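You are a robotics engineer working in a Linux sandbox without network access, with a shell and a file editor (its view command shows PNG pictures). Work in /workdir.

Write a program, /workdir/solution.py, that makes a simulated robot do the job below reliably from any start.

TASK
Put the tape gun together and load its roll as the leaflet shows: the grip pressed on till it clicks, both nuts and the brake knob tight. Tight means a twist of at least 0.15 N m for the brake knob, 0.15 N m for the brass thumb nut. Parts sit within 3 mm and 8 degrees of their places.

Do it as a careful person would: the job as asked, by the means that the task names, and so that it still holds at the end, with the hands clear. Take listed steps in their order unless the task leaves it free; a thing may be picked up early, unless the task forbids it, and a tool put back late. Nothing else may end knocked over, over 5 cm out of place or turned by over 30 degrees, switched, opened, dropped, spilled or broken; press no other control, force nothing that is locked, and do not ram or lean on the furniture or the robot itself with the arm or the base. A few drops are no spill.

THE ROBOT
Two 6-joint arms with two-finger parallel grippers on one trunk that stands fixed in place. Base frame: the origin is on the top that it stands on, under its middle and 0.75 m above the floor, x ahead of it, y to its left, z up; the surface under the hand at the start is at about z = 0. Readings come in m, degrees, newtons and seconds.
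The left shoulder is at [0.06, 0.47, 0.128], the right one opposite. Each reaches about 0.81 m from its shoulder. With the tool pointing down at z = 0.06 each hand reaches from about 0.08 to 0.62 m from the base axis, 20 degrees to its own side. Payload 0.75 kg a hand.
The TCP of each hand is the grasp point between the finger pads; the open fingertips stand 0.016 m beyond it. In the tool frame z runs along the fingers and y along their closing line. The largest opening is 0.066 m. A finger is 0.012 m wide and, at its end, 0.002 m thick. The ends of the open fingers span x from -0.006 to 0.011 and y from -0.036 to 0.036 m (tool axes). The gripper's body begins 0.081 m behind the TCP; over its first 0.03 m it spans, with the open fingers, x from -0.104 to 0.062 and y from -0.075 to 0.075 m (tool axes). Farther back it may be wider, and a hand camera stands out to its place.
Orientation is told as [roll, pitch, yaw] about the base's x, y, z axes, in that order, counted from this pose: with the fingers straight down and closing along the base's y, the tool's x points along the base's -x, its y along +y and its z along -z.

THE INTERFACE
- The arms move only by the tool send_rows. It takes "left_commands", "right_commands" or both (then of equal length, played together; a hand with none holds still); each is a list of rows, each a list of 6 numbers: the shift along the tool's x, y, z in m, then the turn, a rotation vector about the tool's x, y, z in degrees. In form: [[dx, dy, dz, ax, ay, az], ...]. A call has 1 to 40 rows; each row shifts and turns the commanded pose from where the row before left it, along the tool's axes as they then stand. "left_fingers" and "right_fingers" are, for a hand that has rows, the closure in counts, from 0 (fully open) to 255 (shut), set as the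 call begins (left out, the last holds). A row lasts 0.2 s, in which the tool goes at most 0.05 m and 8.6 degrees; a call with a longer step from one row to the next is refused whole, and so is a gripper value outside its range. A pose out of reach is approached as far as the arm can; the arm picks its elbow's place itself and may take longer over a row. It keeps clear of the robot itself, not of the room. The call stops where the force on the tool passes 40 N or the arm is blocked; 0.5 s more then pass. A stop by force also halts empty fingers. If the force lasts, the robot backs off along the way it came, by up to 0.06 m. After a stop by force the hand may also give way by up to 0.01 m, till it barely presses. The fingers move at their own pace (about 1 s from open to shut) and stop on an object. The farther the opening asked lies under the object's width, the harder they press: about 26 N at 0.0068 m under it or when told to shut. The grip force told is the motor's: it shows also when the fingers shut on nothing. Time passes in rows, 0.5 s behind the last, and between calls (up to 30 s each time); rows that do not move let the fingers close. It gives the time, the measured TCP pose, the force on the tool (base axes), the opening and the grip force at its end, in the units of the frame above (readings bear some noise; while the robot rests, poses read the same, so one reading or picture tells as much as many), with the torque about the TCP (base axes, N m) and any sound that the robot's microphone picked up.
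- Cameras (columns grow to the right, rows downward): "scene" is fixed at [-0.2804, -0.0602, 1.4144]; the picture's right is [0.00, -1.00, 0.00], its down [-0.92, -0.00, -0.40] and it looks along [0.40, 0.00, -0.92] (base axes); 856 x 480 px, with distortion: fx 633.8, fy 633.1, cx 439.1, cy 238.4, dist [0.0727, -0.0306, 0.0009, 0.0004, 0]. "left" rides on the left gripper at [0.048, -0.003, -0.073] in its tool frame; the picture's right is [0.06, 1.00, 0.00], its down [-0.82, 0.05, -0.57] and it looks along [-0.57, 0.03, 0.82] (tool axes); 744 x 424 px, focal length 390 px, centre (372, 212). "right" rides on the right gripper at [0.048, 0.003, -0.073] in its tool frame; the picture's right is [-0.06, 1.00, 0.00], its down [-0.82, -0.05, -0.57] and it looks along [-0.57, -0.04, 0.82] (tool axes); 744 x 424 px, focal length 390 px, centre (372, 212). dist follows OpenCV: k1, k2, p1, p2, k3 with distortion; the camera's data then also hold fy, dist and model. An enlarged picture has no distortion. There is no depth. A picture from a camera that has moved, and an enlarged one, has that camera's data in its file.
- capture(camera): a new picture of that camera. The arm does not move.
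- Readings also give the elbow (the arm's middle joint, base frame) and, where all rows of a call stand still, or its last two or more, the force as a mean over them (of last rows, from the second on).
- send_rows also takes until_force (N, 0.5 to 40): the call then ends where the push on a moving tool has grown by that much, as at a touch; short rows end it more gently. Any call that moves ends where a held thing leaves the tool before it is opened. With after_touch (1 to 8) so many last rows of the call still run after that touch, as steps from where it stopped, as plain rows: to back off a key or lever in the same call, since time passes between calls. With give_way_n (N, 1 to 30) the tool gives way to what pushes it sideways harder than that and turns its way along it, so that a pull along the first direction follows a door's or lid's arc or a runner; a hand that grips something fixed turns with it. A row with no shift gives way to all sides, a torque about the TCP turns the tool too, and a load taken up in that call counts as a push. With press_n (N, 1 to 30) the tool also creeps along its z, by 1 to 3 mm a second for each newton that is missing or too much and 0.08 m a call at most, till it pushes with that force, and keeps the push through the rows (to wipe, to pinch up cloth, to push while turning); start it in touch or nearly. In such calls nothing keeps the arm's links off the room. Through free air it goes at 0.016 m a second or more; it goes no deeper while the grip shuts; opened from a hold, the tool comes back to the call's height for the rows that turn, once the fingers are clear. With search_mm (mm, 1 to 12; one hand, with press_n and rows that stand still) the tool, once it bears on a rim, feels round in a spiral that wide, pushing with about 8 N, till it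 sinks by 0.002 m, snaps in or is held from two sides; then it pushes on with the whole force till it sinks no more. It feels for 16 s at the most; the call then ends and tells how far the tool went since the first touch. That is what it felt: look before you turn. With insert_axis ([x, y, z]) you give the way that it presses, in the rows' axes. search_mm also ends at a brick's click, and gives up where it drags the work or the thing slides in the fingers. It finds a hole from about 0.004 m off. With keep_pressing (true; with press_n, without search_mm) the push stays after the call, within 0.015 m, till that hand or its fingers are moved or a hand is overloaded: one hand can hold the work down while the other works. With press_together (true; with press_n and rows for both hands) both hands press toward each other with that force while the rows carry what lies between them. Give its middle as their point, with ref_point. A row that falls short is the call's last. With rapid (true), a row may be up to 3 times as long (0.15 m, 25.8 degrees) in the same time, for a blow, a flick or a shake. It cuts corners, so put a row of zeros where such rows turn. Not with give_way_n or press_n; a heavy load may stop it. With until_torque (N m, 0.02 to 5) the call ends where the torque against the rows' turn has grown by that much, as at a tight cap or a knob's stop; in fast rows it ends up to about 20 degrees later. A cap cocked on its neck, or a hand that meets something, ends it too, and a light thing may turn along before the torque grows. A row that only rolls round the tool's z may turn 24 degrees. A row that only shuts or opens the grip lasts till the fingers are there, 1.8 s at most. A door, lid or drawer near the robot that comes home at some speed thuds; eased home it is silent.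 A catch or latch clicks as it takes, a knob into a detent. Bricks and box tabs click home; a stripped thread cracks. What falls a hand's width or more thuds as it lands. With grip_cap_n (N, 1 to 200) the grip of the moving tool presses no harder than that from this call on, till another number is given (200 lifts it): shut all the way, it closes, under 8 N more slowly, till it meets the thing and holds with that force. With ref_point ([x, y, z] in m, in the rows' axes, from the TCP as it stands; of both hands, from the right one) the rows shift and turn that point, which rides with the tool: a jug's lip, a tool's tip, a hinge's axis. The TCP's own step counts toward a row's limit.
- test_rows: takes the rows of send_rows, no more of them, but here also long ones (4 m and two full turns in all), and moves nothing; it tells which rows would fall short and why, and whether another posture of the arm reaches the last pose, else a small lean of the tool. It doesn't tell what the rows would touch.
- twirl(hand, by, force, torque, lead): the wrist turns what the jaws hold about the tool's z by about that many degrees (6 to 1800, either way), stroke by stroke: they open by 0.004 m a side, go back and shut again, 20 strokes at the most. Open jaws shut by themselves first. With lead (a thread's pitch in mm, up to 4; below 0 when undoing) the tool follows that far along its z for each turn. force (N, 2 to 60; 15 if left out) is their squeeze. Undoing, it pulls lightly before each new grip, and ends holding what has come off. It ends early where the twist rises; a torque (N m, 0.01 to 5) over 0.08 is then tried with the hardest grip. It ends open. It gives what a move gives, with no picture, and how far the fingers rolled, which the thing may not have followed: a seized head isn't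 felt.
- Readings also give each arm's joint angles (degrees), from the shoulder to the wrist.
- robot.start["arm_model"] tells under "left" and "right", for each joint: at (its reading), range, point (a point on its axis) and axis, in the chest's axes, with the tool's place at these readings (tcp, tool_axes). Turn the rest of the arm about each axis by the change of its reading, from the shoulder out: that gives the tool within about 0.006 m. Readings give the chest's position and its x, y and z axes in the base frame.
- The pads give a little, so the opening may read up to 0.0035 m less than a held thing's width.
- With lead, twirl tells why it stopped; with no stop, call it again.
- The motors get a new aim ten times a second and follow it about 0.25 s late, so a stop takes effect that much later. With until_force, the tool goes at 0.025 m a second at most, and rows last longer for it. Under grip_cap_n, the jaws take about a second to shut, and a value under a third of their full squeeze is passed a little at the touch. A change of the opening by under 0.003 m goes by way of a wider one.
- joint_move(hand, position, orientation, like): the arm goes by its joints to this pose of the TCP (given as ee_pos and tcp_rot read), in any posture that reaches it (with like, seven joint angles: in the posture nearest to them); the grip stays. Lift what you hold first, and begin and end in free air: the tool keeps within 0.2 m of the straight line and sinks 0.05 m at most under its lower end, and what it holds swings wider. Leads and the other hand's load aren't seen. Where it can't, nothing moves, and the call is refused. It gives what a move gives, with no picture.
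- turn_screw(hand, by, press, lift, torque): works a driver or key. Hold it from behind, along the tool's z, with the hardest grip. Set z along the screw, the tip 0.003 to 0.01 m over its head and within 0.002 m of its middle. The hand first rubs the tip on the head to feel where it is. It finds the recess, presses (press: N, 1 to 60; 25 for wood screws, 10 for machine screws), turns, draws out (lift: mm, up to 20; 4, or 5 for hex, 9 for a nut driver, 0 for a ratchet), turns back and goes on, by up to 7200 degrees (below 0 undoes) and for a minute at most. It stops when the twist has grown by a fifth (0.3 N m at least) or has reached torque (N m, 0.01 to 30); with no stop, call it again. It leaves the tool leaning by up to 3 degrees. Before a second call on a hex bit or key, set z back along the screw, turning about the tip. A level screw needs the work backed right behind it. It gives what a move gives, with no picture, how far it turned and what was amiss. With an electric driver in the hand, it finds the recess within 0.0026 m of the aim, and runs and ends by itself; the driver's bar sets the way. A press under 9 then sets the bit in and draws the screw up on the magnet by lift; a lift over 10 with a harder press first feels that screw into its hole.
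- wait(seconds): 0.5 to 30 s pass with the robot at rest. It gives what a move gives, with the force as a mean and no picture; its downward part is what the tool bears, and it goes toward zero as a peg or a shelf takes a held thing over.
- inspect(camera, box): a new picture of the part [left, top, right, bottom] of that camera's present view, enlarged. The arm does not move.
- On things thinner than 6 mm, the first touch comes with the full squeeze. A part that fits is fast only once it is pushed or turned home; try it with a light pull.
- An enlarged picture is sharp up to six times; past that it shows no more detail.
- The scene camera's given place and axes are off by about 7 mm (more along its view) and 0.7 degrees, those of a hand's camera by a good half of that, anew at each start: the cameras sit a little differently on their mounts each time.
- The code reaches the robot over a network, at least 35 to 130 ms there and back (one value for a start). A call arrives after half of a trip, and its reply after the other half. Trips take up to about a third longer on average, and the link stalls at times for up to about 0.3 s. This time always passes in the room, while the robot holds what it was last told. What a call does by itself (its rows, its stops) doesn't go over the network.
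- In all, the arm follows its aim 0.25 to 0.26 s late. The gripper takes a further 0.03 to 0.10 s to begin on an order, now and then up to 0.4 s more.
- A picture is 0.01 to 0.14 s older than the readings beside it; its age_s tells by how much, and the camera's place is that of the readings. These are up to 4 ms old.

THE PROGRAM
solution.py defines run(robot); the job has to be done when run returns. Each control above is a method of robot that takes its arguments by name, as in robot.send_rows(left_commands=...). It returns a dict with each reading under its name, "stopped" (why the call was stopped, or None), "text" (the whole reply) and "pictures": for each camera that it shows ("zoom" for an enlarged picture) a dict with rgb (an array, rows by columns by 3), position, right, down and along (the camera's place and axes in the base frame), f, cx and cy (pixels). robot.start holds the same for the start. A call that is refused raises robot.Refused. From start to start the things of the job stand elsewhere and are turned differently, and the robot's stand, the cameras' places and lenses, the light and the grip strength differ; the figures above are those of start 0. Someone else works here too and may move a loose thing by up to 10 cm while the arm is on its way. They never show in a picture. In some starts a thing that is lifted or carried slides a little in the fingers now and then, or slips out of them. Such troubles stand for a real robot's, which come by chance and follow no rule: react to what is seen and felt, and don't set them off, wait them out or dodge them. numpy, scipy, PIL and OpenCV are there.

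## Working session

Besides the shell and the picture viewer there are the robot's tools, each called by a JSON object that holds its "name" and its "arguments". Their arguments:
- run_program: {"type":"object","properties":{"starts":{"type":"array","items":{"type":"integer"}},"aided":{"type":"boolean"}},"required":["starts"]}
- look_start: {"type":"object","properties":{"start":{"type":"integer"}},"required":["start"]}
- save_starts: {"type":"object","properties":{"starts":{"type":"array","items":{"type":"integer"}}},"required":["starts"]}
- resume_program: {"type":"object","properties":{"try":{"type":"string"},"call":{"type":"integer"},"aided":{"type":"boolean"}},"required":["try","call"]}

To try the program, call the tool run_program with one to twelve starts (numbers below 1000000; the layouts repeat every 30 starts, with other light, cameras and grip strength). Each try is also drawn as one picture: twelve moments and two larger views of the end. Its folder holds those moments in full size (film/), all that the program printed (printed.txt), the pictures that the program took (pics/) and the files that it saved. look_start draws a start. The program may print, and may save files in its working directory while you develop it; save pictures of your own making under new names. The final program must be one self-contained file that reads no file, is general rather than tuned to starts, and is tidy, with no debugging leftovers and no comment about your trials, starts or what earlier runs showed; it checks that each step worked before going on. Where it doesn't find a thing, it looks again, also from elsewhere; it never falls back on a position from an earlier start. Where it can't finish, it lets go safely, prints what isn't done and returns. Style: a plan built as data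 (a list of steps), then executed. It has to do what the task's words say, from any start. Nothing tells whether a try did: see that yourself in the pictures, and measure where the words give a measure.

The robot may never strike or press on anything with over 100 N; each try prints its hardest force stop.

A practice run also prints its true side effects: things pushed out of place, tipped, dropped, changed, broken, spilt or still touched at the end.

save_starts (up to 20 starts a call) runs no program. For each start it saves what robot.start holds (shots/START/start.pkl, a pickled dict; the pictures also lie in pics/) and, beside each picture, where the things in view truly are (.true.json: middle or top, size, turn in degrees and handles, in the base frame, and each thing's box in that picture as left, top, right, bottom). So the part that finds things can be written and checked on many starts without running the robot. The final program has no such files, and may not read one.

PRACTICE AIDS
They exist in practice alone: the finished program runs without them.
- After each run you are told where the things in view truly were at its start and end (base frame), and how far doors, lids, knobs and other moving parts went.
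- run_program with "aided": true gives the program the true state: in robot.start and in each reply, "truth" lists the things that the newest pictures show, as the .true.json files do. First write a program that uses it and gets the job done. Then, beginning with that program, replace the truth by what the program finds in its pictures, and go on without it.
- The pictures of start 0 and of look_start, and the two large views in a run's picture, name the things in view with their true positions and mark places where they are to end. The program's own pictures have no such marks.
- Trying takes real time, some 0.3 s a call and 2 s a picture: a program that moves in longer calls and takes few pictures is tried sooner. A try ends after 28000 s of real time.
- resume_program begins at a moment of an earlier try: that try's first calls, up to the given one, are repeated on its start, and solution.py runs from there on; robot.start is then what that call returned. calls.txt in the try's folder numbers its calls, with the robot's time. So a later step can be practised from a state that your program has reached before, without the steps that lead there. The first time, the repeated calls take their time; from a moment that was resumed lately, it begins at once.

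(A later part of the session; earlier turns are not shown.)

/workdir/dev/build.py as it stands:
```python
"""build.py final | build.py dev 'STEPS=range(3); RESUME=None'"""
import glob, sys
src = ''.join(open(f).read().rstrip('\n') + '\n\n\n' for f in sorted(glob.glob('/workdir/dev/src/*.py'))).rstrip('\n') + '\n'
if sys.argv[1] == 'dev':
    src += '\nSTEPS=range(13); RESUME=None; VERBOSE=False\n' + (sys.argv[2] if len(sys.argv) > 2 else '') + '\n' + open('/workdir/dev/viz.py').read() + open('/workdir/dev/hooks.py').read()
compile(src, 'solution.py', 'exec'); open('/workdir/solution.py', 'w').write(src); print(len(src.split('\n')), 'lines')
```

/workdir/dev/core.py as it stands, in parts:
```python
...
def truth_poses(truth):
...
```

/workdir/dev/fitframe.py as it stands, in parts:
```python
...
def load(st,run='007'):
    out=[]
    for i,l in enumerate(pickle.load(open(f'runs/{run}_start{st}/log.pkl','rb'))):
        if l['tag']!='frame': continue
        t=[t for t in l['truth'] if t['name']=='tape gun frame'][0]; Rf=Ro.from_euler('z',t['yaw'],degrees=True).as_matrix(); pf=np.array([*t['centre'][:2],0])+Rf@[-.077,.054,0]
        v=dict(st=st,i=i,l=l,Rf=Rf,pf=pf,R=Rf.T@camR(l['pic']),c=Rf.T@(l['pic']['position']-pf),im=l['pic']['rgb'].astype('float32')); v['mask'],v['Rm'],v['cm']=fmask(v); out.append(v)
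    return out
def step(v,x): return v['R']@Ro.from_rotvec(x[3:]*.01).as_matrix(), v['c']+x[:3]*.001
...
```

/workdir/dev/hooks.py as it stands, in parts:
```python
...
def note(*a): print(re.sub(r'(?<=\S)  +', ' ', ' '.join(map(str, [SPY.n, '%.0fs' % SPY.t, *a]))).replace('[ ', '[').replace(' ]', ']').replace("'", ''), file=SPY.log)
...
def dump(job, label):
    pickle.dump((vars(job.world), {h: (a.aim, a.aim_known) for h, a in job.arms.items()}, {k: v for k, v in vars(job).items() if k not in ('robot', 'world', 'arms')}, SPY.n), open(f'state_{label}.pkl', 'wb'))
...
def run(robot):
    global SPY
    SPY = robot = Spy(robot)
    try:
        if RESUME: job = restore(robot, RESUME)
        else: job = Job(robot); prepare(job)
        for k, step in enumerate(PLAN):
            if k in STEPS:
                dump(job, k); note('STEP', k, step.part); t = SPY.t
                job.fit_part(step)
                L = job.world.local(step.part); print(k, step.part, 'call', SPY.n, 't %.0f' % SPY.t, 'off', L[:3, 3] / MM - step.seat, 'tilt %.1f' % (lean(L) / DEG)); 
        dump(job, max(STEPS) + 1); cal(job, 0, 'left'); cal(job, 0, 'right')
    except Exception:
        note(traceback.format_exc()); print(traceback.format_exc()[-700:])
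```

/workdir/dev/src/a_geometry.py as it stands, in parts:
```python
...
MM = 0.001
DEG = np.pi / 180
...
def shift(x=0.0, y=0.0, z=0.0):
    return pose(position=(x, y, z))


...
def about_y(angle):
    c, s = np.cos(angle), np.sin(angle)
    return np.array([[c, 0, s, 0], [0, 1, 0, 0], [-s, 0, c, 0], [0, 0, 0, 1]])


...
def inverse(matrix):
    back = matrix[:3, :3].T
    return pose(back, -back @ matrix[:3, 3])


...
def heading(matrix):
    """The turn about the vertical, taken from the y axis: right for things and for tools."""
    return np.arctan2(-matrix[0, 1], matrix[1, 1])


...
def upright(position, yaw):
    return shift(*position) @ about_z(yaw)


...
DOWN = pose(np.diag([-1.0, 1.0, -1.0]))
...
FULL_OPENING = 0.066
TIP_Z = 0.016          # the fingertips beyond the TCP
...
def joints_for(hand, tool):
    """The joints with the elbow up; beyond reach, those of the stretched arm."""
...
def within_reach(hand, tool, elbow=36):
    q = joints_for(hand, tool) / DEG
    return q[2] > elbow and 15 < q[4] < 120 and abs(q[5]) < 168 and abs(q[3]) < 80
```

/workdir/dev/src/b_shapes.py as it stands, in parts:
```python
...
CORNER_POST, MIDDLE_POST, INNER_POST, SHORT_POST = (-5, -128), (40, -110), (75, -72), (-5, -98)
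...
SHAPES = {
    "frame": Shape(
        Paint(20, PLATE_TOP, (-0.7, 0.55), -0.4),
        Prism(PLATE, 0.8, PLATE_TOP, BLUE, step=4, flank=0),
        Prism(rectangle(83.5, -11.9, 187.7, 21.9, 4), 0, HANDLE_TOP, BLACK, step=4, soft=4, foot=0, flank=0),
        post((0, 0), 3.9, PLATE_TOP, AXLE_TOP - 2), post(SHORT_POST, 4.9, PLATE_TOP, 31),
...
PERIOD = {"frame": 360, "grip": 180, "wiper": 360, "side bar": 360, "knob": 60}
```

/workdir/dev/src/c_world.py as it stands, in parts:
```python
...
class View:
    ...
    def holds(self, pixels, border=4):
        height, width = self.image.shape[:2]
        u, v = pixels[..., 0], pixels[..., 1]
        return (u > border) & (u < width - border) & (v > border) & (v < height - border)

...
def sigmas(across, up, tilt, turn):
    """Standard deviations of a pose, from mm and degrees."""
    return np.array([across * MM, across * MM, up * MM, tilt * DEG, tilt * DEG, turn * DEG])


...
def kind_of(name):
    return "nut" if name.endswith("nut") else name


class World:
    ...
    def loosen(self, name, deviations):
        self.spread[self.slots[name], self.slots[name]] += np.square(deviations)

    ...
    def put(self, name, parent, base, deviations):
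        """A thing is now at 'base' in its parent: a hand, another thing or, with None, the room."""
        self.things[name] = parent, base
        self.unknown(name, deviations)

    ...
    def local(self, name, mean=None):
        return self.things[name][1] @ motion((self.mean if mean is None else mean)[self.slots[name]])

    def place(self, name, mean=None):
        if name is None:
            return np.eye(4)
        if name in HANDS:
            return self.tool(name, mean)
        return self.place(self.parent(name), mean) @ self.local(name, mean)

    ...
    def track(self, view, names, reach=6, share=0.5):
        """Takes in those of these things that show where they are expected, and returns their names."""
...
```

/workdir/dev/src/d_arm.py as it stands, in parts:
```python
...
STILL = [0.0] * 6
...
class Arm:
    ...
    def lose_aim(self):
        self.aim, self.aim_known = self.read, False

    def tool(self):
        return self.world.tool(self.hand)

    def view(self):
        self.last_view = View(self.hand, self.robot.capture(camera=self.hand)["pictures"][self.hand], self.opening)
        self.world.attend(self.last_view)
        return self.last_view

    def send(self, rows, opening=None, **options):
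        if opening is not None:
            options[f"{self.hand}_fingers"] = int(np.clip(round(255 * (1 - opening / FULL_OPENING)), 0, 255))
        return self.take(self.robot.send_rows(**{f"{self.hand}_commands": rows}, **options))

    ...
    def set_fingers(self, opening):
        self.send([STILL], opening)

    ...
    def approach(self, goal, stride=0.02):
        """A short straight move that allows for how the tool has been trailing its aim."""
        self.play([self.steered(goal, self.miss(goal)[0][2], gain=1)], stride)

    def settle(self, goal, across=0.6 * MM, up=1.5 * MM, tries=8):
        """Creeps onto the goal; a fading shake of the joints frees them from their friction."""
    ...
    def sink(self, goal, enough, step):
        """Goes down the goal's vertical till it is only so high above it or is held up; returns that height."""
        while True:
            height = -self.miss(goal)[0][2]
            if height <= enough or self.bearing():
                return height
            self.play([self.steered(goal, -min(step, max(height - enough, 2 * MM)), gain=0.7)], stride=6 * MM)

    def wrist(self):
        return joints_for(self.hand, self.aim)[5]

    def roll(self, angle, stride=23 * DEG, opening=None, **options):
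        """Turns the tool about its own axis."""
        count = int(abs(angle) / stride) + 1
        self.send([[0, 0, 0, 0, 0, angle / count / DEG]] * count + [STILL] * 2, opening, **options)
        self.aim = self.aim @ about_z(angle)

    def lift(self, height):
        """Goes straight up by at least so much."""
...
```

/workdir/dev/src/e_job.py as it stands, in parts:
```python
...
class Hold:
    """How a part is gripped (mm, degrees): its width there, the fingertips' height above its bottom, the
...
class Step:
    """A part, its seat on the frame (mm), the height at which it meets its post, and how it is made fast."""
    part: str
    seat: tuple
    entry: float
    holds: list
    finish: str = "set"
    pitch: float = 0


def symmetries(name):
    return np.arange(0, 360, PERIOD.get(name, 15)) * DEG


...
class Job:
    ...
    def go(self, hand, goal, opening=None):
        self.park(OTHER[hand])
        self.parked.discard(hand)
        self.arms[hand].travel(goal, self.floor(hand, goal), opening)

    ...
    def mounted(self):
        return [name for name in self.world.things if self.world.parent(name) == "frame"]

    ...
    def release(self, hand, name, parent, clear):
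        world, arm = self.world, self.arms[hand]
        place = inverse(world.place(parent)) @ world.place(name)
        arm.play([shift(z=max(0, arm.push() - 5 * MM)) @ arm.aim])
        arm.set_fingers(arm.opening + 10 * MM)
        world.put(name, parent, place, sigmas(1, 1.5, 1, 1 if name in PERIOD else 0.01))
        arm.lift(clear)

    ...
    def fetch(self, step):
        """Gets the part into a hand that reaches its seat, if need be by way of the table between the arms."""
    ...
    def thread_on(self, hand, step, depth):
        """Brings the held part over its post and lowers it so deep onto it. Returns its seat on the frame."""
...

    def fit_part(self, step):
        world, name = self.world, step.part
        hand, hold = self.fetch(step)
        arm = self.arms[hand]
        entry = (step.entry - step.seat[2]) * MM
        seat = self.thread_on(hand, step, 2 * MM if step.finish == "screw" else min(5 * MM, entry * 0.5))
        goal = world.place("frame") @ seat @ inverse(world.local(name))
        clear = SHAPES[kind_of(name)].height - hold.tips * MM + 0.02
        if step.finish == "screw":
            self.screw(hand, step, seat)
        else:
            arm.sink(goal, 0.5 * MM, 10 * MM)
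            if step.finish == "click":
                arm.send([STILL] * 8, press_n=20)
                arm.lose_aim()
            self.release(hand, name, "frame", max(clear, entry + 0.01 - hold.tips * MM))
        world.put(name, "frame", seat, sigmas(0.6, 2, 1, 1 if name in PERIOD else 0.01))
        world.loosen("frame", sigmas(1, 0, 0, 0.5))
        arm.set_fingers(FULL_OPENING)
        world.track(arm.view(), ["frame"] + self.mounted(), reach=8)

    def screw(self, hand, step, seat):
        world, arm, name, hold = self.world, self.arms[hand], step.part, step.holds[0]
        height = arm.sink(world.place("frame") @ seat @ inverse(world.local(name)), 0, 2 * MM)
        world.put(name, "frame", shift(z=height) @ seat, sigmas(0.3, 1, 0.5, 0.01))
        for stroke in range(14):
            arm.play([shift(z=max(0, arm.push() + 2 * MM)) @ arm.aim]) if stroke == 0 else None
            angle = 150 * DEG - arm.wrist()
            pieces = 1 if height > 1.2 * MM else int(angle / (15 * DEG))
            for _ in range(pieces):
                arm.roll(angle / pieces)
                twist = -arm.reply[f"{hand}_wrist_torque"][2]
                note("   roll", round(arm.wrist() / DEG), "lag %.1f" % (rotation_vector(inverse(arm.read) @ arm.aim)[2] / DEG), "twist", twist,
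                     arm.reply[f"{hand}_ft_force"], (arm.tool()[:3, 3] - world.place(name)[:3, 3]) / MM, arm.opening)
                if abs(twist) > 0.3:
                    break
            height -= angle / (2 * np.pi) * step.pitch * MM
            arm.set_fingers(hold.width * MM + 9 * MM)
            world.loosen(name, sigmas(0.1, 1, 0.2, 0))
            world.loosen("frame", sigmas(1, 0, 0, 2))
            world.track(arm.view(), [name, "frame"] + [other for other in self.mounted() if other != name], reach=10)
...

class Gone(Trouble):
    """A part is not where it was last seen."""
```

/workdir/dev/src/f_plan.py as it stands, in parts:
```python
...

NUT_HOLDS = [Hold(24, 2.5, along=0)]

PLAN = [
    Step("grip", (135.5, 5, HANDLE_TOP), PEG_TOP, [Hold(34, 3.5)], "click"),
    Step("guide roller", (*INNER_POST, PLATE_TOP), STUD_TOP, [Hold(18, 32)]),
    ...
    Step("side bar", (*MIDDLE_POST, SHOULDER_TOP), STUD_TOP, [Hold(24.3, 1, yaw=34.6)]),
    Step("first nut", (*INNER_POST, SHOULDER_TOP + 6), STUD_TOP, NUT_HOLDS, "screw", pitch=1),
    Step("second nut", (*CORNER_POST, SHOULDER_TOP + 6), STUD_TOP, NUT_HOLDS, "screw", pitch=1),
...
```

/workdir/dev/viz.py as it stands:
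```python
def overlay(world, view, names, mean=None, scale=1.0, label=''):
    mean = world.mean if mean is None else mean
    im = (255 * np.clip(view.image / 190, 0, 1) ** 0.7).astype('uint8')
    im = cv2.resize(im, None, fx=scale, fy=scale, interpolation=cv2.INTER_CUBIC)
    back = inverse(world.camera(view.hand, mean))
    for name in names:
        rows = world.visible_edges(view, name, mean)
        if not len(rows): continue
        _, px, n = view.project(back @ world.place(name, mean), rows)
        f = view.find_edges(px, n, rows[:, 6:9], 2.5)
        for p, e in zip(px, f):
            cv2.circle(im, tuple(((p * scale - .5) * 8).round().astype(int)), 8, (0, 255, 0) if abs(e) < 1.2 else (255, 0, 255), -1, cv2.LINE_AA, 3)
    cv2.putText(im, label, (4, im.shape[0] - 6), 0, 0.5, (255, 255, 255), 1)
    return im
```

```bash
cd /workdir; cat runs/013_start4/log.txt | cut -c1-200 | head -90; ls runs/013_start4; ls start0 start0/pics; ls pics | head -30
```

```text
287 424s STEP 5 first nut
288 428s travel right [204.6 -169.2 71.5] yaw -15 floor 100 miss [0.1 -0.3 2.5]
289 428s find right first nut True 0.95/59 [202.5 -171.8 8.6] est-true [-1.5 -0.8 0.6] tilt est 0.1 true 0 yaw -93.0
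290 429s approach miss [-0.9 0.2 -1.3] turn [0.1 -0.1 0.2] push -1.2 aside [-0.7 -0.1] w 65.9 F [0.3 -0.1 1.8]
291 429s track right {first nut: 0.95/59, right: 0.93/74} 
291 429s first nut in None [202.4 -171.9 8.6] tiltxy [-0. 0.2] yaw -15.0 est-true [-1.6 -0.9 0.6] tilt est 0.2 true 0 yaw -93.0
292 431s fingers 36.0 -> 35.8 0.1
293 432s approach miss [-1.3 -0.4 -0.5] turn [0.2 -0.1 0.3] push -2.0 aside [-1.7 -0.1] w 35.8 F [-0.3 -0.5 2.]
296 435s sink miss [0.2 0.3 -2.7] turn [0.2 -0.1 0.3] push -1.8 aside [-1.8 0.4] w 35.8 F [0.6 -0.8 1.9]
297 435s track right {first nut: 0.87/54} 
297 435s first nut in None [202.5 -171.9 8.8] tiltxy [-0. 0.2] yaw -15.0 est-true [-1.5 -0.9 0.8] tilt est 0.2 true 0 yaw -93.0
298 436s settle miss [0.3 0. -1.1] turn [0.3 -0.1 0.3] push -1.8 aside [-1.5 0.4] w 35.8 F [0.2 -0.5 2.]
299 437s fingers 0.0 -> 22.4 33.0
300 439s lift 25 z 60.8 push -15.2
301 439s track right {first nut: 0.79/37} 
301 439s first nut in right [-0. -0.1 18.9] tiltxy [-0.5 -0.1] yaw -0.3 est-true [-1.9 -1.7 1.5] tilt est 2.2 true 2 yaw -93.0
302 442s travel right [239.5 8.9 123.3] yaw -5 floor 103 miss [-1.8 3.2 8.6]
303 442s track right {first nut: 0.89/42, frame: 0.98/40, grip: 1.00/14, guide roller: 1.00/6, press roller: 1.00/1, wiper: 1.00/36, side bar: 0.52/19} MISSING [grip, guide roller, press roller]
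303 442s first nut in right [0.1 -0. 18.7] tiltxy [-0.2 -0.1] yaw -0.3 est-true [-1.6 -0.5 0.9] tilt est 0.8 true 1 yaw -83.0
303 442s frame in None [316.8 78.5 0.] tiltxy [-0. 0.] yaw -94.2 est-true [-2.7 -0.5 0.] tilt est 0.0 true 0 yaw -95.0
304 444s approach miss [-1.4 -1.9 -3.1] turn [-0.2 0.4 -0.1] push -5.5 aside [-3.2 1.3] w 22.1 F [-0.8 1.1 2.3]
305 444s track right {first nut: 0.89/42, frame: 1.00/36, grip: 1.00/14, guide roller: 1.00/5, press roller: 1.00/2, wiper: 0.97/42, side bar: 0.65/24} MISSING [grip, guide roller, press roller]
305 444s first nut in right [0.1 -0.1 18.6] tiltxy [0.2 0.1] yaw -0.3 est-true [-2. -0.9 0.6] tilt est 0.8 true 1 yaw -82.0
305 444s frame in None [316.8 78.5 0.] tiltxy [-0. 0.] yaw -94.2 est-true [-2.7 -0.5 0.] tilt est 0.0 true 0 yaw -95.0
306 446s approach miss [2.6 -1.3 1.3] turn [-0.2 -0.1 -0.] push -6.8 aside [-0.6 -0.] w 22.1 F [0.5 0.3 2.2]
309 451s settle miss [-0.3 0.4 -0.1] turn [-0. -0.2 0.] push -7.9 aside [-1.9 1.1] w 22.1 F [-0.9 -2.2 -0.9]
313 455s sink miss [0.4 0.1 -6.8] turn [0.1 -0.3 0.] push -6.0 aside [-1.7 0.7] w 22.1 F [0.5 -0.1 5.7]
314 456s sink miss [0.4 0.1 -6.8] turn [-0. -0.2 0.] push -4.0 aside [-1.4 0.7] w 22.1 F [-0.6 -0.3 13.1]
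316 459s roll 150 lag 0.2 twist -0.02 [-2.0, -2.5, 6.1] [-0.2 0. 18.2] 0.0221
317 461s fingers 33.0 -> 33.3 0.0
318 461s track right {first nut: 0.92/57, frame: 1.00/17, grip: 1.00/28, guide roller: 1.00/19, press roller: 0.00/0, wiper: 0.00/0, side bar: 0.90/28} MISSING [press roller, wiper]
318 461s first nut in frame [74.9 -72. 69.6] tiltxy [-0. -0.] yaw 90.0 est-true [-1.6 -1.3 0.5] tilt est 0.0 true 0 yaw -157.0
318 461s frame in None [316.8 78. 0.] tiltxy [-0. 0.] yaw -94.3 est-true [-2.7 -0. 0.] tilt est 0.0 true 0 yaw -95.0
318 461s height est 6.6128039887035355 seen 6.550511993715844
327 483s settle miss [-0. 0.5 1.5] turn [0.3 -0.3 -0.2] push -16.0 aside [-1.3 1.2] w 33.3 F [-0.3 -0.9 -0.7]
328 484s fingers 0.0 -> 22.4 32.0
329 488s roll 150 lag 0.2 twist -0.02 [0.0, -2.0, 0.9] [-1.3 -0.3 17.5] 0.0224
330 489s fingers 33.0 -> 33.3 0.1
331 489s track right {first nut: 0.94/58, frame: 1.00/17, grip: 1.00/26, guide roller: 1.00/19, press roller: 0.00/0, wiper: 0.00/0, side bar: 0.90/28} MISSING [press roller, wiper]
331 489s first nut in frame [74.9 -72. 68.9] tiltxy [-0.1 -0.1] yaw 90.0 est-true [-1.8 -1.1 0.9] tilt est 0.1 true 0 yaw -96.0
331 489s frame in None [317.4 76.2 0.] tiltxy [-0. 0.] yaw -95.7 est-true [-2.4 -0.8 0.] tilt est 0.0 true 0 yaw -96.0
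331 489s height est 5.718184892664524 seen 5.885924446527326
335 499s settle miss [0.6 0.1 0.8] turn [0.2 -0.2 0.] push -18.6 aside [-0.9 1.2] w 33.3 F [0.5 1.6 -0.3]
336 500s fingers 0.0 -> 22.1 33.5
337 504s roll 150 lag 0.2 twist -0.01 [-0.9, 0.0, 0.3] [-1. -0.6 17.8] 0.0221
338 505s fingers 33.0 -> 33.3 0.0
339 505s track right {first nut: 0.87/54, frame: 1.00/17, grip: 1.00/27, guide roller: 0.86/15, press roller: 0.00/0, wiper: 0.00/0, side bar: 0.90/28} MISSING [press roller, wiper]
339 505s first nut in frame [75. -72.1 68.6] tiltxy [0.1 -0.2] yaw 90.0 est-true [-1.5 -0.3 1.6] tilt est 0.2 true 0 yaw -35.0
339 505s frame in None [317.4 75.3 0.] tiltxy [-0. 0.] yaw -96.3 est-true [-1.4 -0.6 0.] tilt est 0.0 true 0 yaw -96.0
339 505s height est 5.053296791036161 seen 5.596050939090063
340 509s settle miss [0.1 -0.2 -0.5] turn [0.1 -0.1 0.] push -17.6 aside [-0.6 1.1] w 33.3 F [-0.8 0.1 0.]
341 510s fingers 0.0 -> 22.1 32.9
342 514s roll 150 lag 0.5 twist -0.07 [-0.4, 1.7, 1.1] [0.1 0.3 18.8] 0.0221
343 515s fingers 33.0 -> 33.3 0.1
344 515s track right {first nut: 0.89/55, frame: 1.00/18, grip: 1.00/22, guide roller: 0.85/14, press roller: 0.00/0, wiper: 0.00/0, side bar: 0.91/29} MISSING [guide roller, press roller, wiper]
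344 515s first nut in frame [75. -72.2 67.7] tiltxy [0.1 -0.3] yaw 90.0 est-true [-2. -0.5 1.7] tilt est 0.3 true 0 yaw 25.0
344 515s frame in None [318.1 75. 0.] tiltxy [-0. 0.] yaw -96.4 est-true [-1.9 0.2 0.] tilt est 0.0 true 0 yaw -97.0
344 515s height est 4.762717605756741 seen 4.742030513374857
347 523s settle miss [0.1 -0.2 0.6] turn [-0.2 0.1 -0.1] push -18.0 aside [-0.5 0.3] w 33.3 F [1.2 1.8 0.5]
348 524s fingers 0.0 -> 22.1 32.6
349 528s roll 150 lag 0.2 twist -0.07 [0.3, 0.9, -0.2] [-1. -1. 17.8] 0.0221
350 529s fingers 33.0 -> 33.3 0.1
351 529s track right {first nut: 0.87/54, frame: 1.00/18, grip: 1.00/22, guide roller: 0.82/13, press roller: 0.00/0, wiper: 0.00/0, side bar: 0.83/25} MISSING [guide roller, press roller, wiper]
351 529s first nut in frame [75.1 -72.2 67.] tiltxy [0.2 -0.2] yaw 90.0 est-true [-1.6 -0.1 1.9] tilt est 0.3 true 0 yaw 85.0
351 529s frame in None [318. 74. 0.] tiltxy [-0. 0.] yaw -96.7 est-true [-2. -0.9 0.] tilt est 0.0 true 0 yaw -97.0
351 529s height est 3.9084025990692264 seen 3.9637380752736107
352 533s settle miss [-0.4 0. -1.1] turn [-0. -0.1 0.] push -17.2 aside [-0.4 1.2] w 33.3 F [1.2 1.2 0.4]
353 534s fingers 0.0 -> 22.1 33.0
354 538s roll 150 lag 0.3 twist -0.03 [0.1, 1.2, -0.2] [0.5 0.4 19.5] 0.0221
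355 539s fingers 33.0 -> 33.3 0.1
356 539s track right {first nut: 0.82/51, frame: 0.94/17, grip: 1.00/27, guide roller: 0.77/12, press roller: 0.00/0, wiper: 0.00/0, side bar: 0.77/24} MISSING [guide roller, press roller, wiper]
356 539s first nut in frame [75.2 -72.3 66.2] tiltxy [0.3 -0.2] yaw 90.0 est-true [-2. 0.2 1.2] tilt est 0.3 true 0 yaw 146.0
356 539s frame in None [321.1 71.1 0.] tiltxy [-0. 0.] yaw -99.0 est-true [-1.3 -0.5 0.] tilt est 0.0 true 0 yaw -99.0
356 539s height est 3.1304047419402954 seen 3.2470617186992996
365 561s settle miss [-0. -1.5 -2.1] turn [-0.5 0.3 0.] push -8.3 aside [-0.3 -0.7] w 33.3 F [0.1 0.7 -0.5]
366 562s fingers 0.0 -> 22.1 32.7
367 566s roll 150 lag 0.6 twist -0.03 [-1.5, -4.4, -0.7] [0.2 0.6 19.9] 0.0221
368 568s fingers 33.0 -> 33.3 0.0
369 568s track right {first nut: 0.81/50, frame: 0.89/17, grip: 1.00/31, guide roller: 0.37/5, press roller: 0.00/0, wiper: 0.00/0, side bar: 0.81/26} MISSING [guide roller, press roller, wiper]
369 568s first nut in frame [75.2 -72.3 65.4] tiltxy [0.4 -0.2] yaw 90.0 est-true [-2.1 -0.9 1.4] tilt est 0.4 true 0 yaw -153.0
369 568s frame in None [323.6 68.1 0.] tiltxy [-0. 0.] yaw -100.4 est-true [-2.1 -0.2 0.] tilt est 0.0 true 0 yaw -101.0
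369 568s height est 2.415030778260497 seen 2.427824047786899
373 578s settle miss [-0.6 0.5 1.] turn [0.1 -0.1 -0.3] push -10.4 aside [-1.6 -0.2] w 33.3 F [1.7 0.7 0.4]
374 579s fingers 0.0 -> 22.1 32.7
375 583s roll 150 lag 0.4 twist -0.08 [0.7, 2.0, 4.7] [-0.8 -0.5 16.9] 0.0221
376 584s fingers 33.0 -> 33.3 0.1
377 584s track right {first nut: 0.87/54, frame: 0.94/17, grip: 1.00/37, guide roller: 0.10/1, press roller: 0.00/0, wiper: 0.00/0, side bar: 0.80/24} MISSING [guide roller, press roller, wiper]
377 584s first nut in frame [75.3 -72.3 64.6] tiltxy [0.4 -0.1] yaw 90.0 est-true [-1.4 -0.1 1.6] tilt est 0.4 true 0 yaw -93.0
377 584s frame in None [327.1 62.4 0.] tiltxy [-0. 0.] yaw -104.1 est-true [-1. -0.3 0.] tilt est 0.0 true 0 yaw -104.0
377 584s height est 1.5938040168262801 seen 1.6365605275704667
calls.txt
film
film.png
log.txt
ov
pics
printed.txt
solution.py
state_5.pkl
state_6.pkl
start0:
pics

start0/pics:
000_left.json
000_left.png
000_right.json
000_right.png
000_scene.json
000_scene.png
```

View /workdir/start0/pics/000_scene.png

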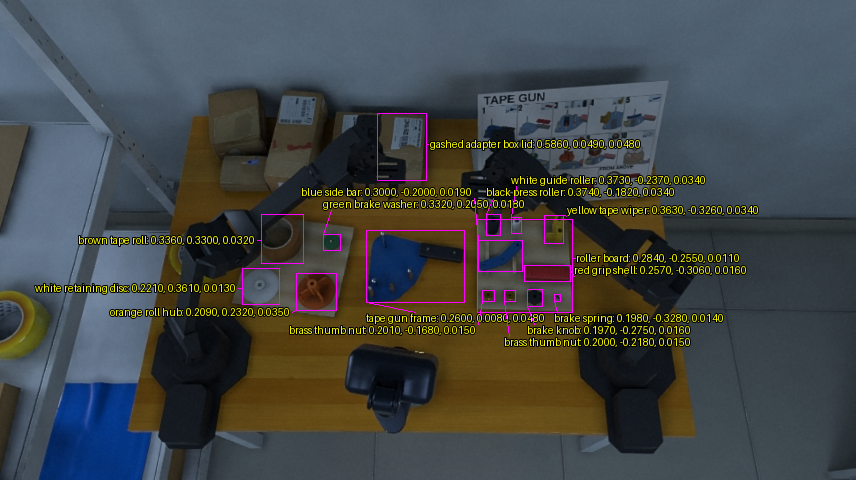

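View /workdir/runs/013_start4/film.png

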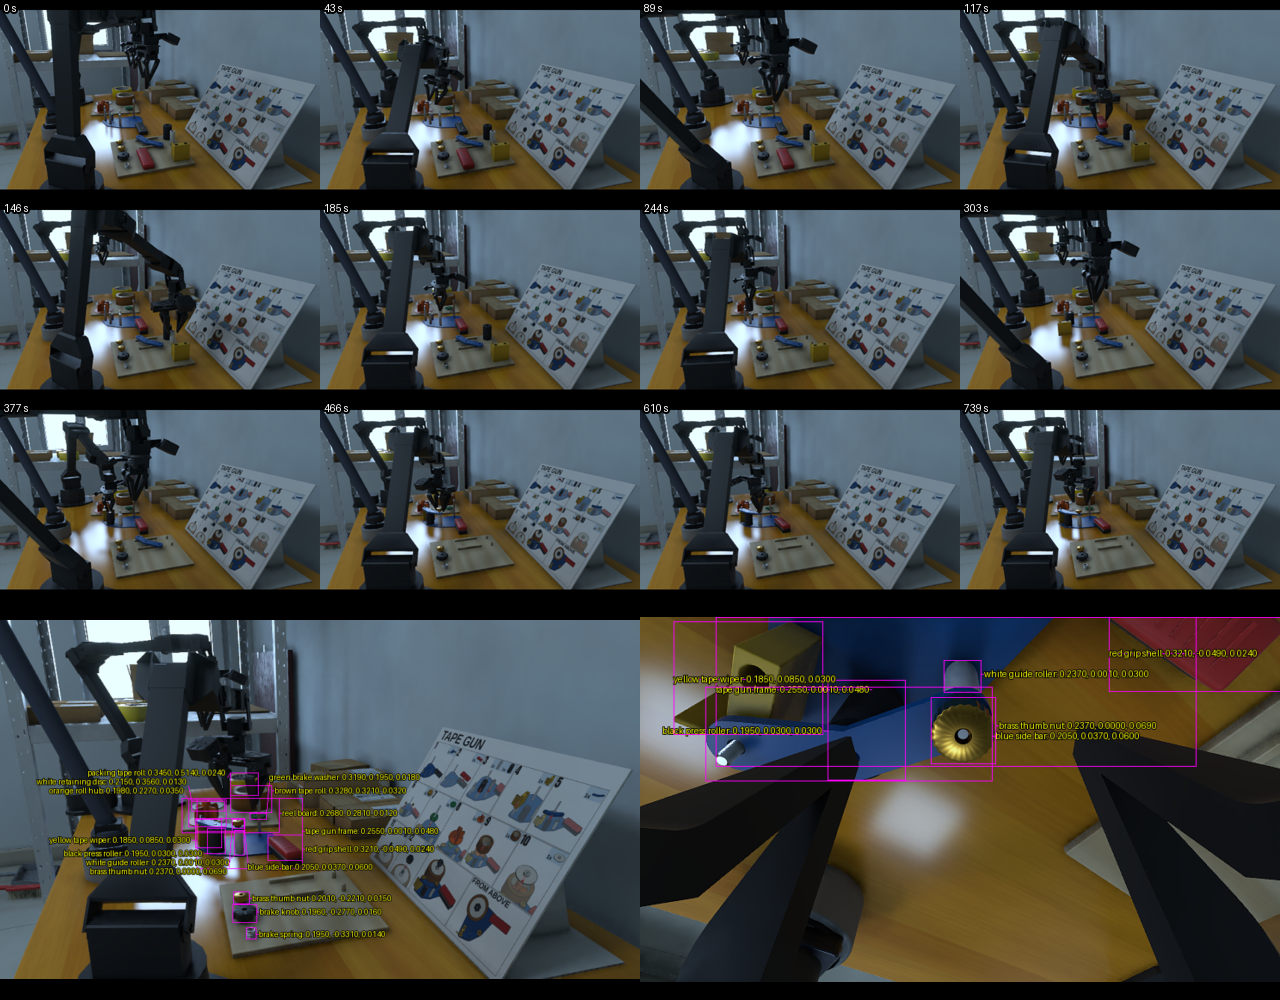

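```bash
cd /workdir; nproc; free -g | head -2; ls runs/013_start4/film; python3 - <<'E'
import pickle
s=pickle.load(open('shots/0/start.pkl','rb'))
for j in s['arm_model']['right']['joints'] if isinstance(s['arm_model']['right'],dict) and 'joints' in s['arm_model']['right'] else [s['arm_model']['right']]: print(j)
E
cat runs/013_start4/printed.txt | tail -30 | cut -c1-300
```

```text
2
               total        used        free      shared  buff/cache   available
Mem:               3           0           3           0           0           3
00_0s.png
01_43s.png
02_89s.png
03_117s.png
04_146s.png
05_185s.png
06_244s.png
07_303s.png
08_377s.png
09_466s.png
10_610s.png
11_739s.png
{'at': [50.07, 6.48, 0.0, 78.22, 0.02, 96.03, 50.01], 'range': [[-175.0, 175.0], [-104.0, 70.0], [0.0, 0.0], [2.0, 178.0], [-175.0, 175.0], [-105.0, 126.0], [-175.0, 175.0]], 'point': [[0.06, -0.47, -0.048], [0.06, -0.47, 0.0], [0.06, -0.47, 0.0], [0.1197, -0.3987, 0.2914], [0.2475, -0.246, 0.3099], [0.3114, -0.1696, 0.3192], [0.3105, -0.1706, 0.2144]], 'axis': [[0.0, 0.0, 1.0], [-0.7668, 0.6419, 0.0], [0.0, 0.0, 0.0], [-0.7668, 0.6419, 0.0], [0.6391, 0.7635, 0.0925], [-0.7668, 0.6418, 0.0003], [-0.0084, -0.0095, -0.9999]], 'slides': [False, False, False, False, False, False, False], 'tcp': [0.3098, -0.1715, 0.1194], 'tool_axes': [[-1.0, -0.0002, 0.0076], [-0.0003, 1.0, -0.0095], [-0.0076, -0.0095, -0.9999]]}
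5 first nut call 483 t 739 off [ 0.  0. -0.] tilt 0.0
```

```bash
cd /workdir; python3 - <<'E'
import cv2, numpy as np
ims=[cv2.imread(f'runs/013_start4/film/{n}.png') for n in ('02_89s','07_303s','08_377s','10_610s')]
print(ims[0].shape)
h,w=ims[0].shape[:2]
out=[cv2.resize(((im[:int(h*.65),int(w*.2):int(w*.65)]/255.)**0.5*255).astype(np.uint8),None,fx=2.2*640/w,fy=2.2*640/w,interpolation=cv2.INTER_CUBIC) for im in ims]
cv2.imwrite('/tmp/s.png',np.vstack([np.hstack(out[:2]),np.hstack(out[2:])]))
E
```

```text
(400, 640, 3)
```

View /tmp/s.png

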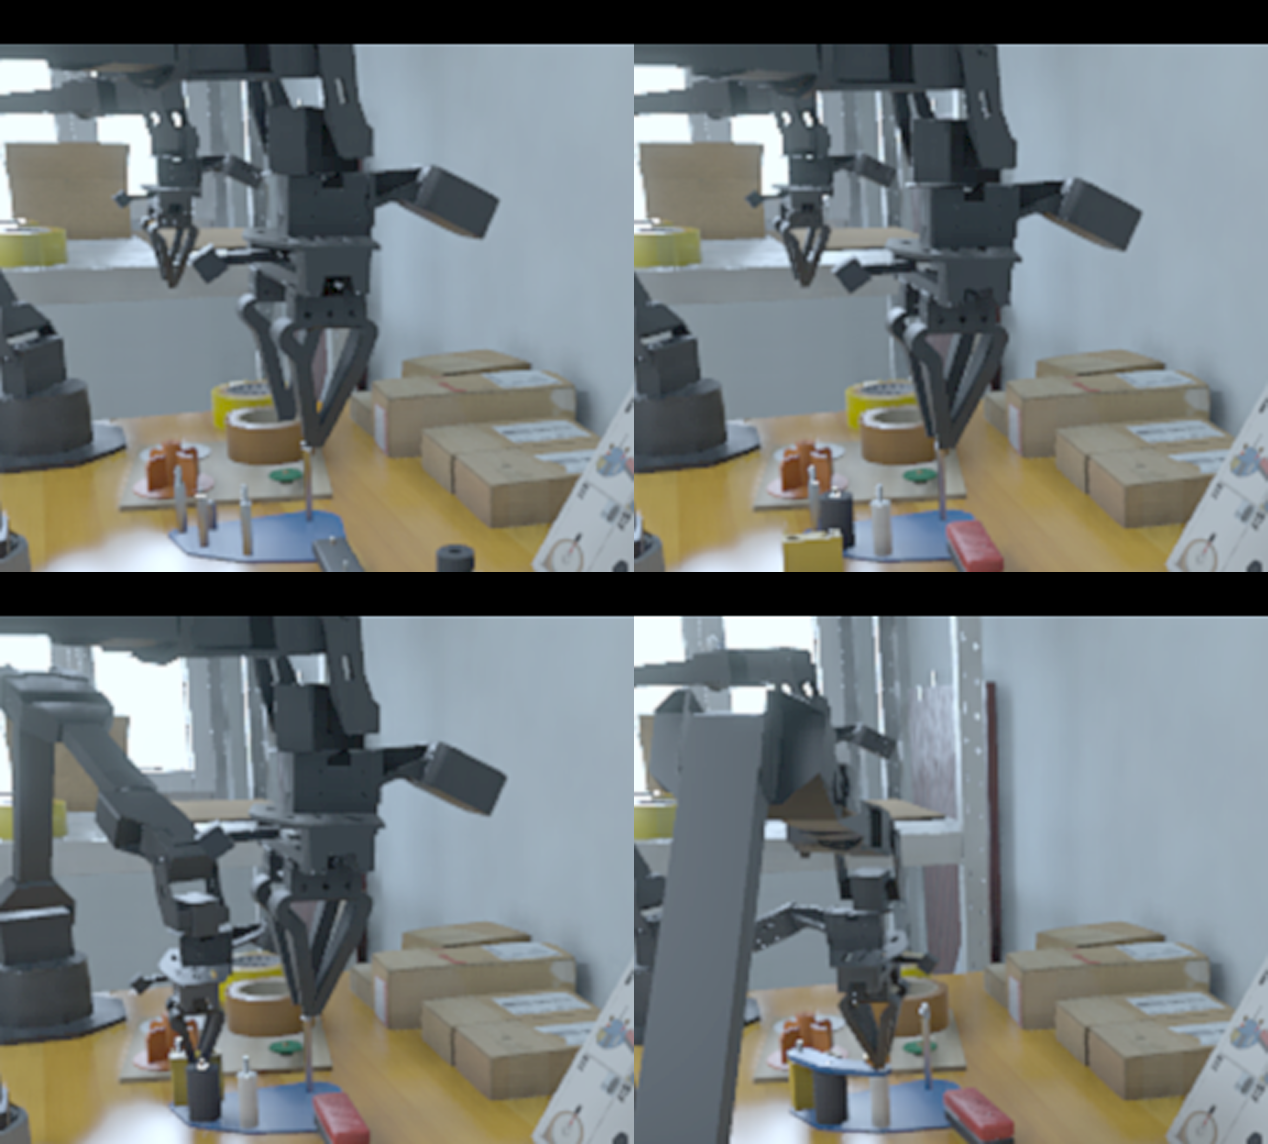

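```bash
cd /workdir; python3 - <<'E'
import re
p='dev/src/e_job.py'; s=open(p).read()
i=s.index('    def fit_part(self, step):'); j=s.index('class Gone(Trouble)')
s=s[:i]+'''    def fit_part(self, step):
        world, name = self.world, step.part
        hand, hold = self.fetch(step)
        arm = self.arms[hand]
        entry = (step.entry - step.seat[2]) * MM
        seat = self.thread_on(hand, step, 2 * MM if step.pitch else min(5 * MM, entry * 0.5))
        goal = world.place("frame") @ seat @ inverse(world.local(name))
        clear = SHAPES[kind_of(name)].height - hold.tips * MM + 0.02
        height = arm.sink(goal, 0.5 * MM, 2 * MM if step.pitch else 10 * MM)
        if step.click and height > 1.5 * MM:
            arm.send([STILL] * 8, press_n=20)
            arm.lose_aim()
        if step.pitch:
            arm.roll(STROKE_END - arm.wrist())
        self.release(hand, name, "frame", max(clear, entry + 0.01 - hold.tips * MM))
        world.put(name, "frame", shift(z=height if step.pitch else 0) @ seat,
                  sigmas(0.6, 2, 1, 1 if name in PERIOD else 0.01))
        world.loosen("frame", sigmas(1, 0, 0, 0.5))
        arm.set_fingers(FULL_OPENING)
        world.track(arm.view(), [name, "frame"] + self.mounted()[:-1], reach=8)

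    def hold_frame(self):
        """The right hand takes the handle's end, leaning away from the posts, and stays there."""
        world, arm = self.world, self.arms["right"]

        def goal(rise=0.0):
            return shift(z=rise) @ world.place("frame") @ HANDLE_GRASP

        self.go("right", goal(0.06), FULL_OPENING)
        world.track(arm.view(), ["frame", "grip"], reach=12)
        arm.approach(goal(0.03))
        arm.sink(goal(), 6 * MM, 8 * MM)
        world.track(arm.view(), ["frame", "grip"], reach=8)
        arm.settle(goal(), across=1 * MM, up=2 * MM)
        arm.set_fingers(0)
        world.loosen("frame", sigmas(2, 0, 0, 1))
        self.parked.add("right")

    def let_go_of_frame(self):
        arm = self.arms["right"]
        arm.set_fingers(FULL_OPENING)
        arm.lift(0.05)
        self.parked.discard("right")

    def tighten(self, step):
        world, arm, name, hold = self.world, self.arms["left"], step.part, step.holds[0]
        self.hold_frame()

        def goal(rise=0.0, yaw=None):
            yaw = heading(arm.tool()) if yaw is None else yaw
            return upright(world.place(name)[:3, 3], yaw) @ shift(z=hold.tips * MM + TIP_Z + rise) @ DOWN

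        names = [name, "frame"] + [other for other in self.mounted() if other != name]
        self.go("left", goal(0.045, -20 * DEG), FULL_OPENING)
        world.track(arm.view(), names, reach=10)
        arm.set_fingers(hold.width * MM + 12 * MM)
        arm.approach(goal(0.018))
        arm.sink(goal(), 4 * MM, 6 * MM)
        for stroke in range(20):
            world.loosen(name, sigmas(0.1, 1, 0.2, 0))
            world.track(arm.view(), names, reach=6)
            arm.roll(-STROKE_END - arm.wrist())
            arm.settle(goal(), across=1.2 * MM, up=1.5 * MM, tries=5)
            arm.set_fingers(0)
            arm.roll(STROKE_END - arm.wrist(), until_torque=0.15)
            note("   roll", round(arm.wrist() / DEG), arm.reply["left_joint angles"][-1], "twist", arm.reply["left_wrist_torque"], arm.reply["left_ft_force"],
                 (arm.tool()[:3, 3] - world.place(name)[:3, 3]) / MM, arm.opening)
            if arm.reply["stopped"]:
                note(arm.reply["text"])
                dump(self, "stop")
                for k in range(25):
                    arm.roll(3 * DEG if k < 15 else 8 * DEG)
                    note("   more", arm.reply["left_joint angles"][-1], "twist", arm.reply["left_wrist_torque"], arm.reply["left_ft_force"], arm.reply["right_ft_force"],
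                         (arm.tool()[:3, 3] - world.place(name)[:3, 3]) / MM, arm.opening, arm.reply["right_ee_pos"])
                    if arm.wrist() > 165 * DEG:
                        break
                arm.set_fingers(hold.width * MM + 12 * MM)
                world.track(arm.view(), names, reach=6)
                break
            arm.set_fingers(hold.width * MM + 12 * MM)
        arm.lift(0.035)
        self.let_go_of_frame()


'''+s[j:]
s=s.replace('''    finish: str = "set"
    pitch: float = 0
''','''    click: bool = False
    pitch: float = 0
''')
s=s.replace('''def symmetries(name):''','''STROKE_END = 150 * DEG
HANDLE_GRASP = shift(0.17, 0.005, 0.008) @ about_y(25 * DEG) @ shift(z=TIP_Z) @ DOWN


def symmetries(name):''')
open(p,'w').write(s)
p='dev/src/f_plan.py'; s=open(p).read()
s=s.replace(', "screw", pitch',', pitch').replace('"click")','click=True)').replace('Hold(24, 2.5, along=0)','Hold(24, 3.5, along=0)')
open(p,'w').write(s)
p='dev/src/d_arm.py'; s=open(p).read()
s=s.replace('''        self.send([[0, 0, 0, 0, 0, angle / count / DEG]] * count + [STILL] * 2, opening, **options)
''','''        before = joints_for(self.hand, self.read)[5]
        if self.send([[0, 0, 0, 0, 0, angle / count / DEG]] * count + [STILL] * 2, opening, **options)["stopped"]:
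            angle = joints_for(self.hand, self.read)[5] - before
''')
open(p,'w').write(s)
p='dev/hooks.py'; s=open(p).read()
s=s.replace("                job.fit_part(step)\n","                job.fit_part(step)\n                if step.pitch: dump(job, '%d_t' % k); note('TIGHTEN'); job.tighten(step)\n")
open(p,'w').write(s)
E
cat > /tmp/t.py <<'E'
exec(open('/workdir/dev/core.py').read())
for st in range(30):
    fs=glob.glob(f'shots/{st}/pics/*scene.true.json')
    if not fs: continue
    t=json.load(open(fs[0])); t=t if isinstance(t,list) else t['things']
    P=truth_poses(t); F=P['frame']
    g=F@HANDLE_GRASP
    out=[st,F[:2,3]/MM,round(heading(F)/DEG),'hold',(joints_for('right',g)/DEG).round(),within_reach('right',g)]
    for p,z in ((INNER_POST,130),(CORNER_POST,130),((0,0),150)):
        T=upright((F@shift(p[0]*MM,p[1]*MM,z*MM))[:3,3],0)@DOWN
        out+=[round(joints_for('left',T)[2]/DEG)]
    print(*out)
E
python3 /tmp/t.py
```

```text
0 [325.38  75.6 ] -99 hold [ 51.  16. 115.  25.  30. 130.] True 68 97 71
1 [360.9   93.72] -87 hold [ 43.  27.  96.  28.  43. 112.] True 61 92 69
2 [314.96  65.07] -93 hold [ 48.  16. 114.  29.  33. 118.] True 62 92 70
3 [327.66  70.22] -84 hold [ 43.  23. 104.  30.  42. 106.] True 56 88 69
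4 [317.24  74.05] -94 hold [ 49.  17. 113.  28.  32. 122.] True 66 95 72
5 [306.75  64.93] -96 hold [ 51.  14. 118.  28.  30. 125.] True 65 95 72
6 [349.28  94.84] -88 hold [ 45.  25.  99.  28.  41. 114.] True 64 94 72
7 [313.81  94.54] -78 hold [ 45.  27.  96.  29.  47. 104.] True 64 91 78
8 [342.65  65.93] -89 hold [ 43.  21. 107.  30.  39. 111.] True 55 88 65
9 [342.24  86.05] -94 hold [ 48.  21. 107.  27.  35. 122.] True 66 96 71
10 [307.65  72.93] -89 hold [ 48.  18. 111.  30.  36. 114.] True 63 93 74
11 [337.9   85.72] -87 hold [ 45.  24. 102.  29.  41. 112.] True 62 92 72
12 [288.81  82.54] -78 hold [ 46.  23. 103.  31.  43. 103.] True 63 90 79
13 [341.  64.] -90 hold [ 44.  20. 108.  30.  38. 112.] True 55 88 65
14 [337.5   68.58] -86 hold [ 43.  22. 104.  30.  41. 108.] True 55 87 67
15 [344.  55.] -90 hold [ 42.  20. 109.  30.  38. 110.] True 50 86 61
16 [290.9   82.72] -87 hold [ 49.  19. 111.  30.  36. 114.] True 68 95 79
17 [296.5   84.58] -86 hold [ 49.  20. 109.  30.  37. 113.] True 67 95 79
18 [328.21  75.01] -83 hold [ 43.  24. 102.  30.  43. 106.] True 57 88 71
19 [319.51  64.  ] -95 hold [ 49.  16. 115.  29.  32. 121.] True 62 93 69
20 [326.75  66.93] -96 hold [ 49.  16. 114.  28.  32. 123.] True 63 93 68
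21 [346.  80.] -90 hold [ 45.  22. 104.  29.  39. 115.] True 61 92 68
22 [331.66  92.22] -84 hold [ 45.  25.  99.  29.  43. 110.] True 64 93 75
23 [336.  74.] -90 hold [ 45.  21. 107.  29.  38. 114.] True 60 91 69
24 [363.55  86.45] -100 hold [ 49.  21. 107.  24.  33. 130.] True 67 96 66
25 [344.9   70.72] -87 hold [ 43.  23. 103.  30.  41. 109.] True 55 88 66
26 [313.08  93.41] -85 hold [ 47.  23. 103.  29.  40. 112.] True 67 95 78
27 [348.94  64.88] -103 hold [ 50.  16. 115.  24.  29. 134.] True 64 94 63
28 [323.28  99.84] -88 hold [ 48.  23. 103.  28.  39. 116.] True 70 97 78
29 [296.08  76.41] -85 hold [ 47.  19. 109.  31.  38. 110.] True 64 92 77
```

```bash
cd /workdir; python3 dev/build.py dev 'STEPS=range(5,6); RESUME="/workdir/runs/012_start4/state_5.pkl"'
```

```text
1413 lines
```

{"name": "resume_program", "arguments": {"try": "012_start4", "call": 286, "aided": true}}

```text
start 4: the program ran to its end; ended at 598 s after 121 calls; force stops 0; side effects: none; picture: runs/014_start4/film.png
truly, at the start (base frame, m): tape gun frame middle [0.258, 0.001, 0.048], turned -94.0 degrees; green brake washer middle [0.319, 0.195, 0.018], turned -100.0 degrees; orange roll hub middle [0.198, 0.227, 0.035], turned -100.0 degrees; brown tape roll middle [0.328, 0.321, 0.032], turned -100.0 degrees; white retaining disc middle [0.215, 0.356, 0.013], turned -100.0 degrees; brake spring middle [0.199, -0.329, 0.014], turned -93.0 degrees; black press roller middle [0.379, -0.188, 0.034], turned -93.0 degrees; white guide roller middle [0.377, -0.243, 0.034], turned -93.0 degrees; yellow tape wiper middle [0.364, -0.332, 0.034], turned -93.0 degrees; blue side bar middle [0.304, -0.204, 0.019], turned -93.0 degrees; brake knob middle [0.2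, -0.276, 0.016], turned -93.0 degrees; brass thumb nut middle [0.207, -0.169, 0.015], turned -93.0 degrees; brass thumb nut middle [0.205, -0.219, 0.015], turned -93.0 degrees; red grip shell middle [0.259, -0.309, 0.016], turned -93.0 degrees; roller board middle [0.288, -0.258, 0.011], turned -93.0 degrees; reel board middle [0.268, 0.281, 0.012], turned -100.0 degrees
truly, at the end (base frame, m): tape gun frame middle [0.266, -0.001, 0.048], turned -94.0 degrees; green brake washer middle [0.319, 0.195, 0.018], turned -100.0 degrees; orange roll hub middle [0.198, 0.227, 0.035], turned -100.0 degrees; brown tape roll middle [0.328, 0.321, 0.032], turned -100.0 degrees; white retaining disc middle [0.215, 0.356, 0.013], turned -100.0 degrees; brake spring middle [0.195, -0.331, 0.014], turned -93.0 degrees; black press roller middle [0.212, 0.04, 0.03], turned -7.0 degrees; white guide roller middle [0.248, 0.003, 0.03], turned -7.0 degrees; yellow tape wiper middle [0.213, 0.095, 0.03], turned -94.0 degrees; blue side bar middle [0.222, 0.044, 0.06], turned -94.0 degrees; brake knob middle [0.196, -0.277, 0.016], turned -93.0 degrees; brass thumb nut middle [0.248, 0.002, 0.069], turned -123.0 degrees; brass thumb nut middle [0.201, -0.221, 0.015], turned -93.0 degrees; red grip shell middle [0.321, -0.063, 0.024], turned -94.0 degrees; roller board middle [0.284, -0.26, 0.011], turned -93.0 degrees; reel board middle [0.268, 0.281, 0.012], turned -100.0 degrees
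5 first nut call 407 t 598 off [0.2 0.2 0.6] tilt 0.3
```

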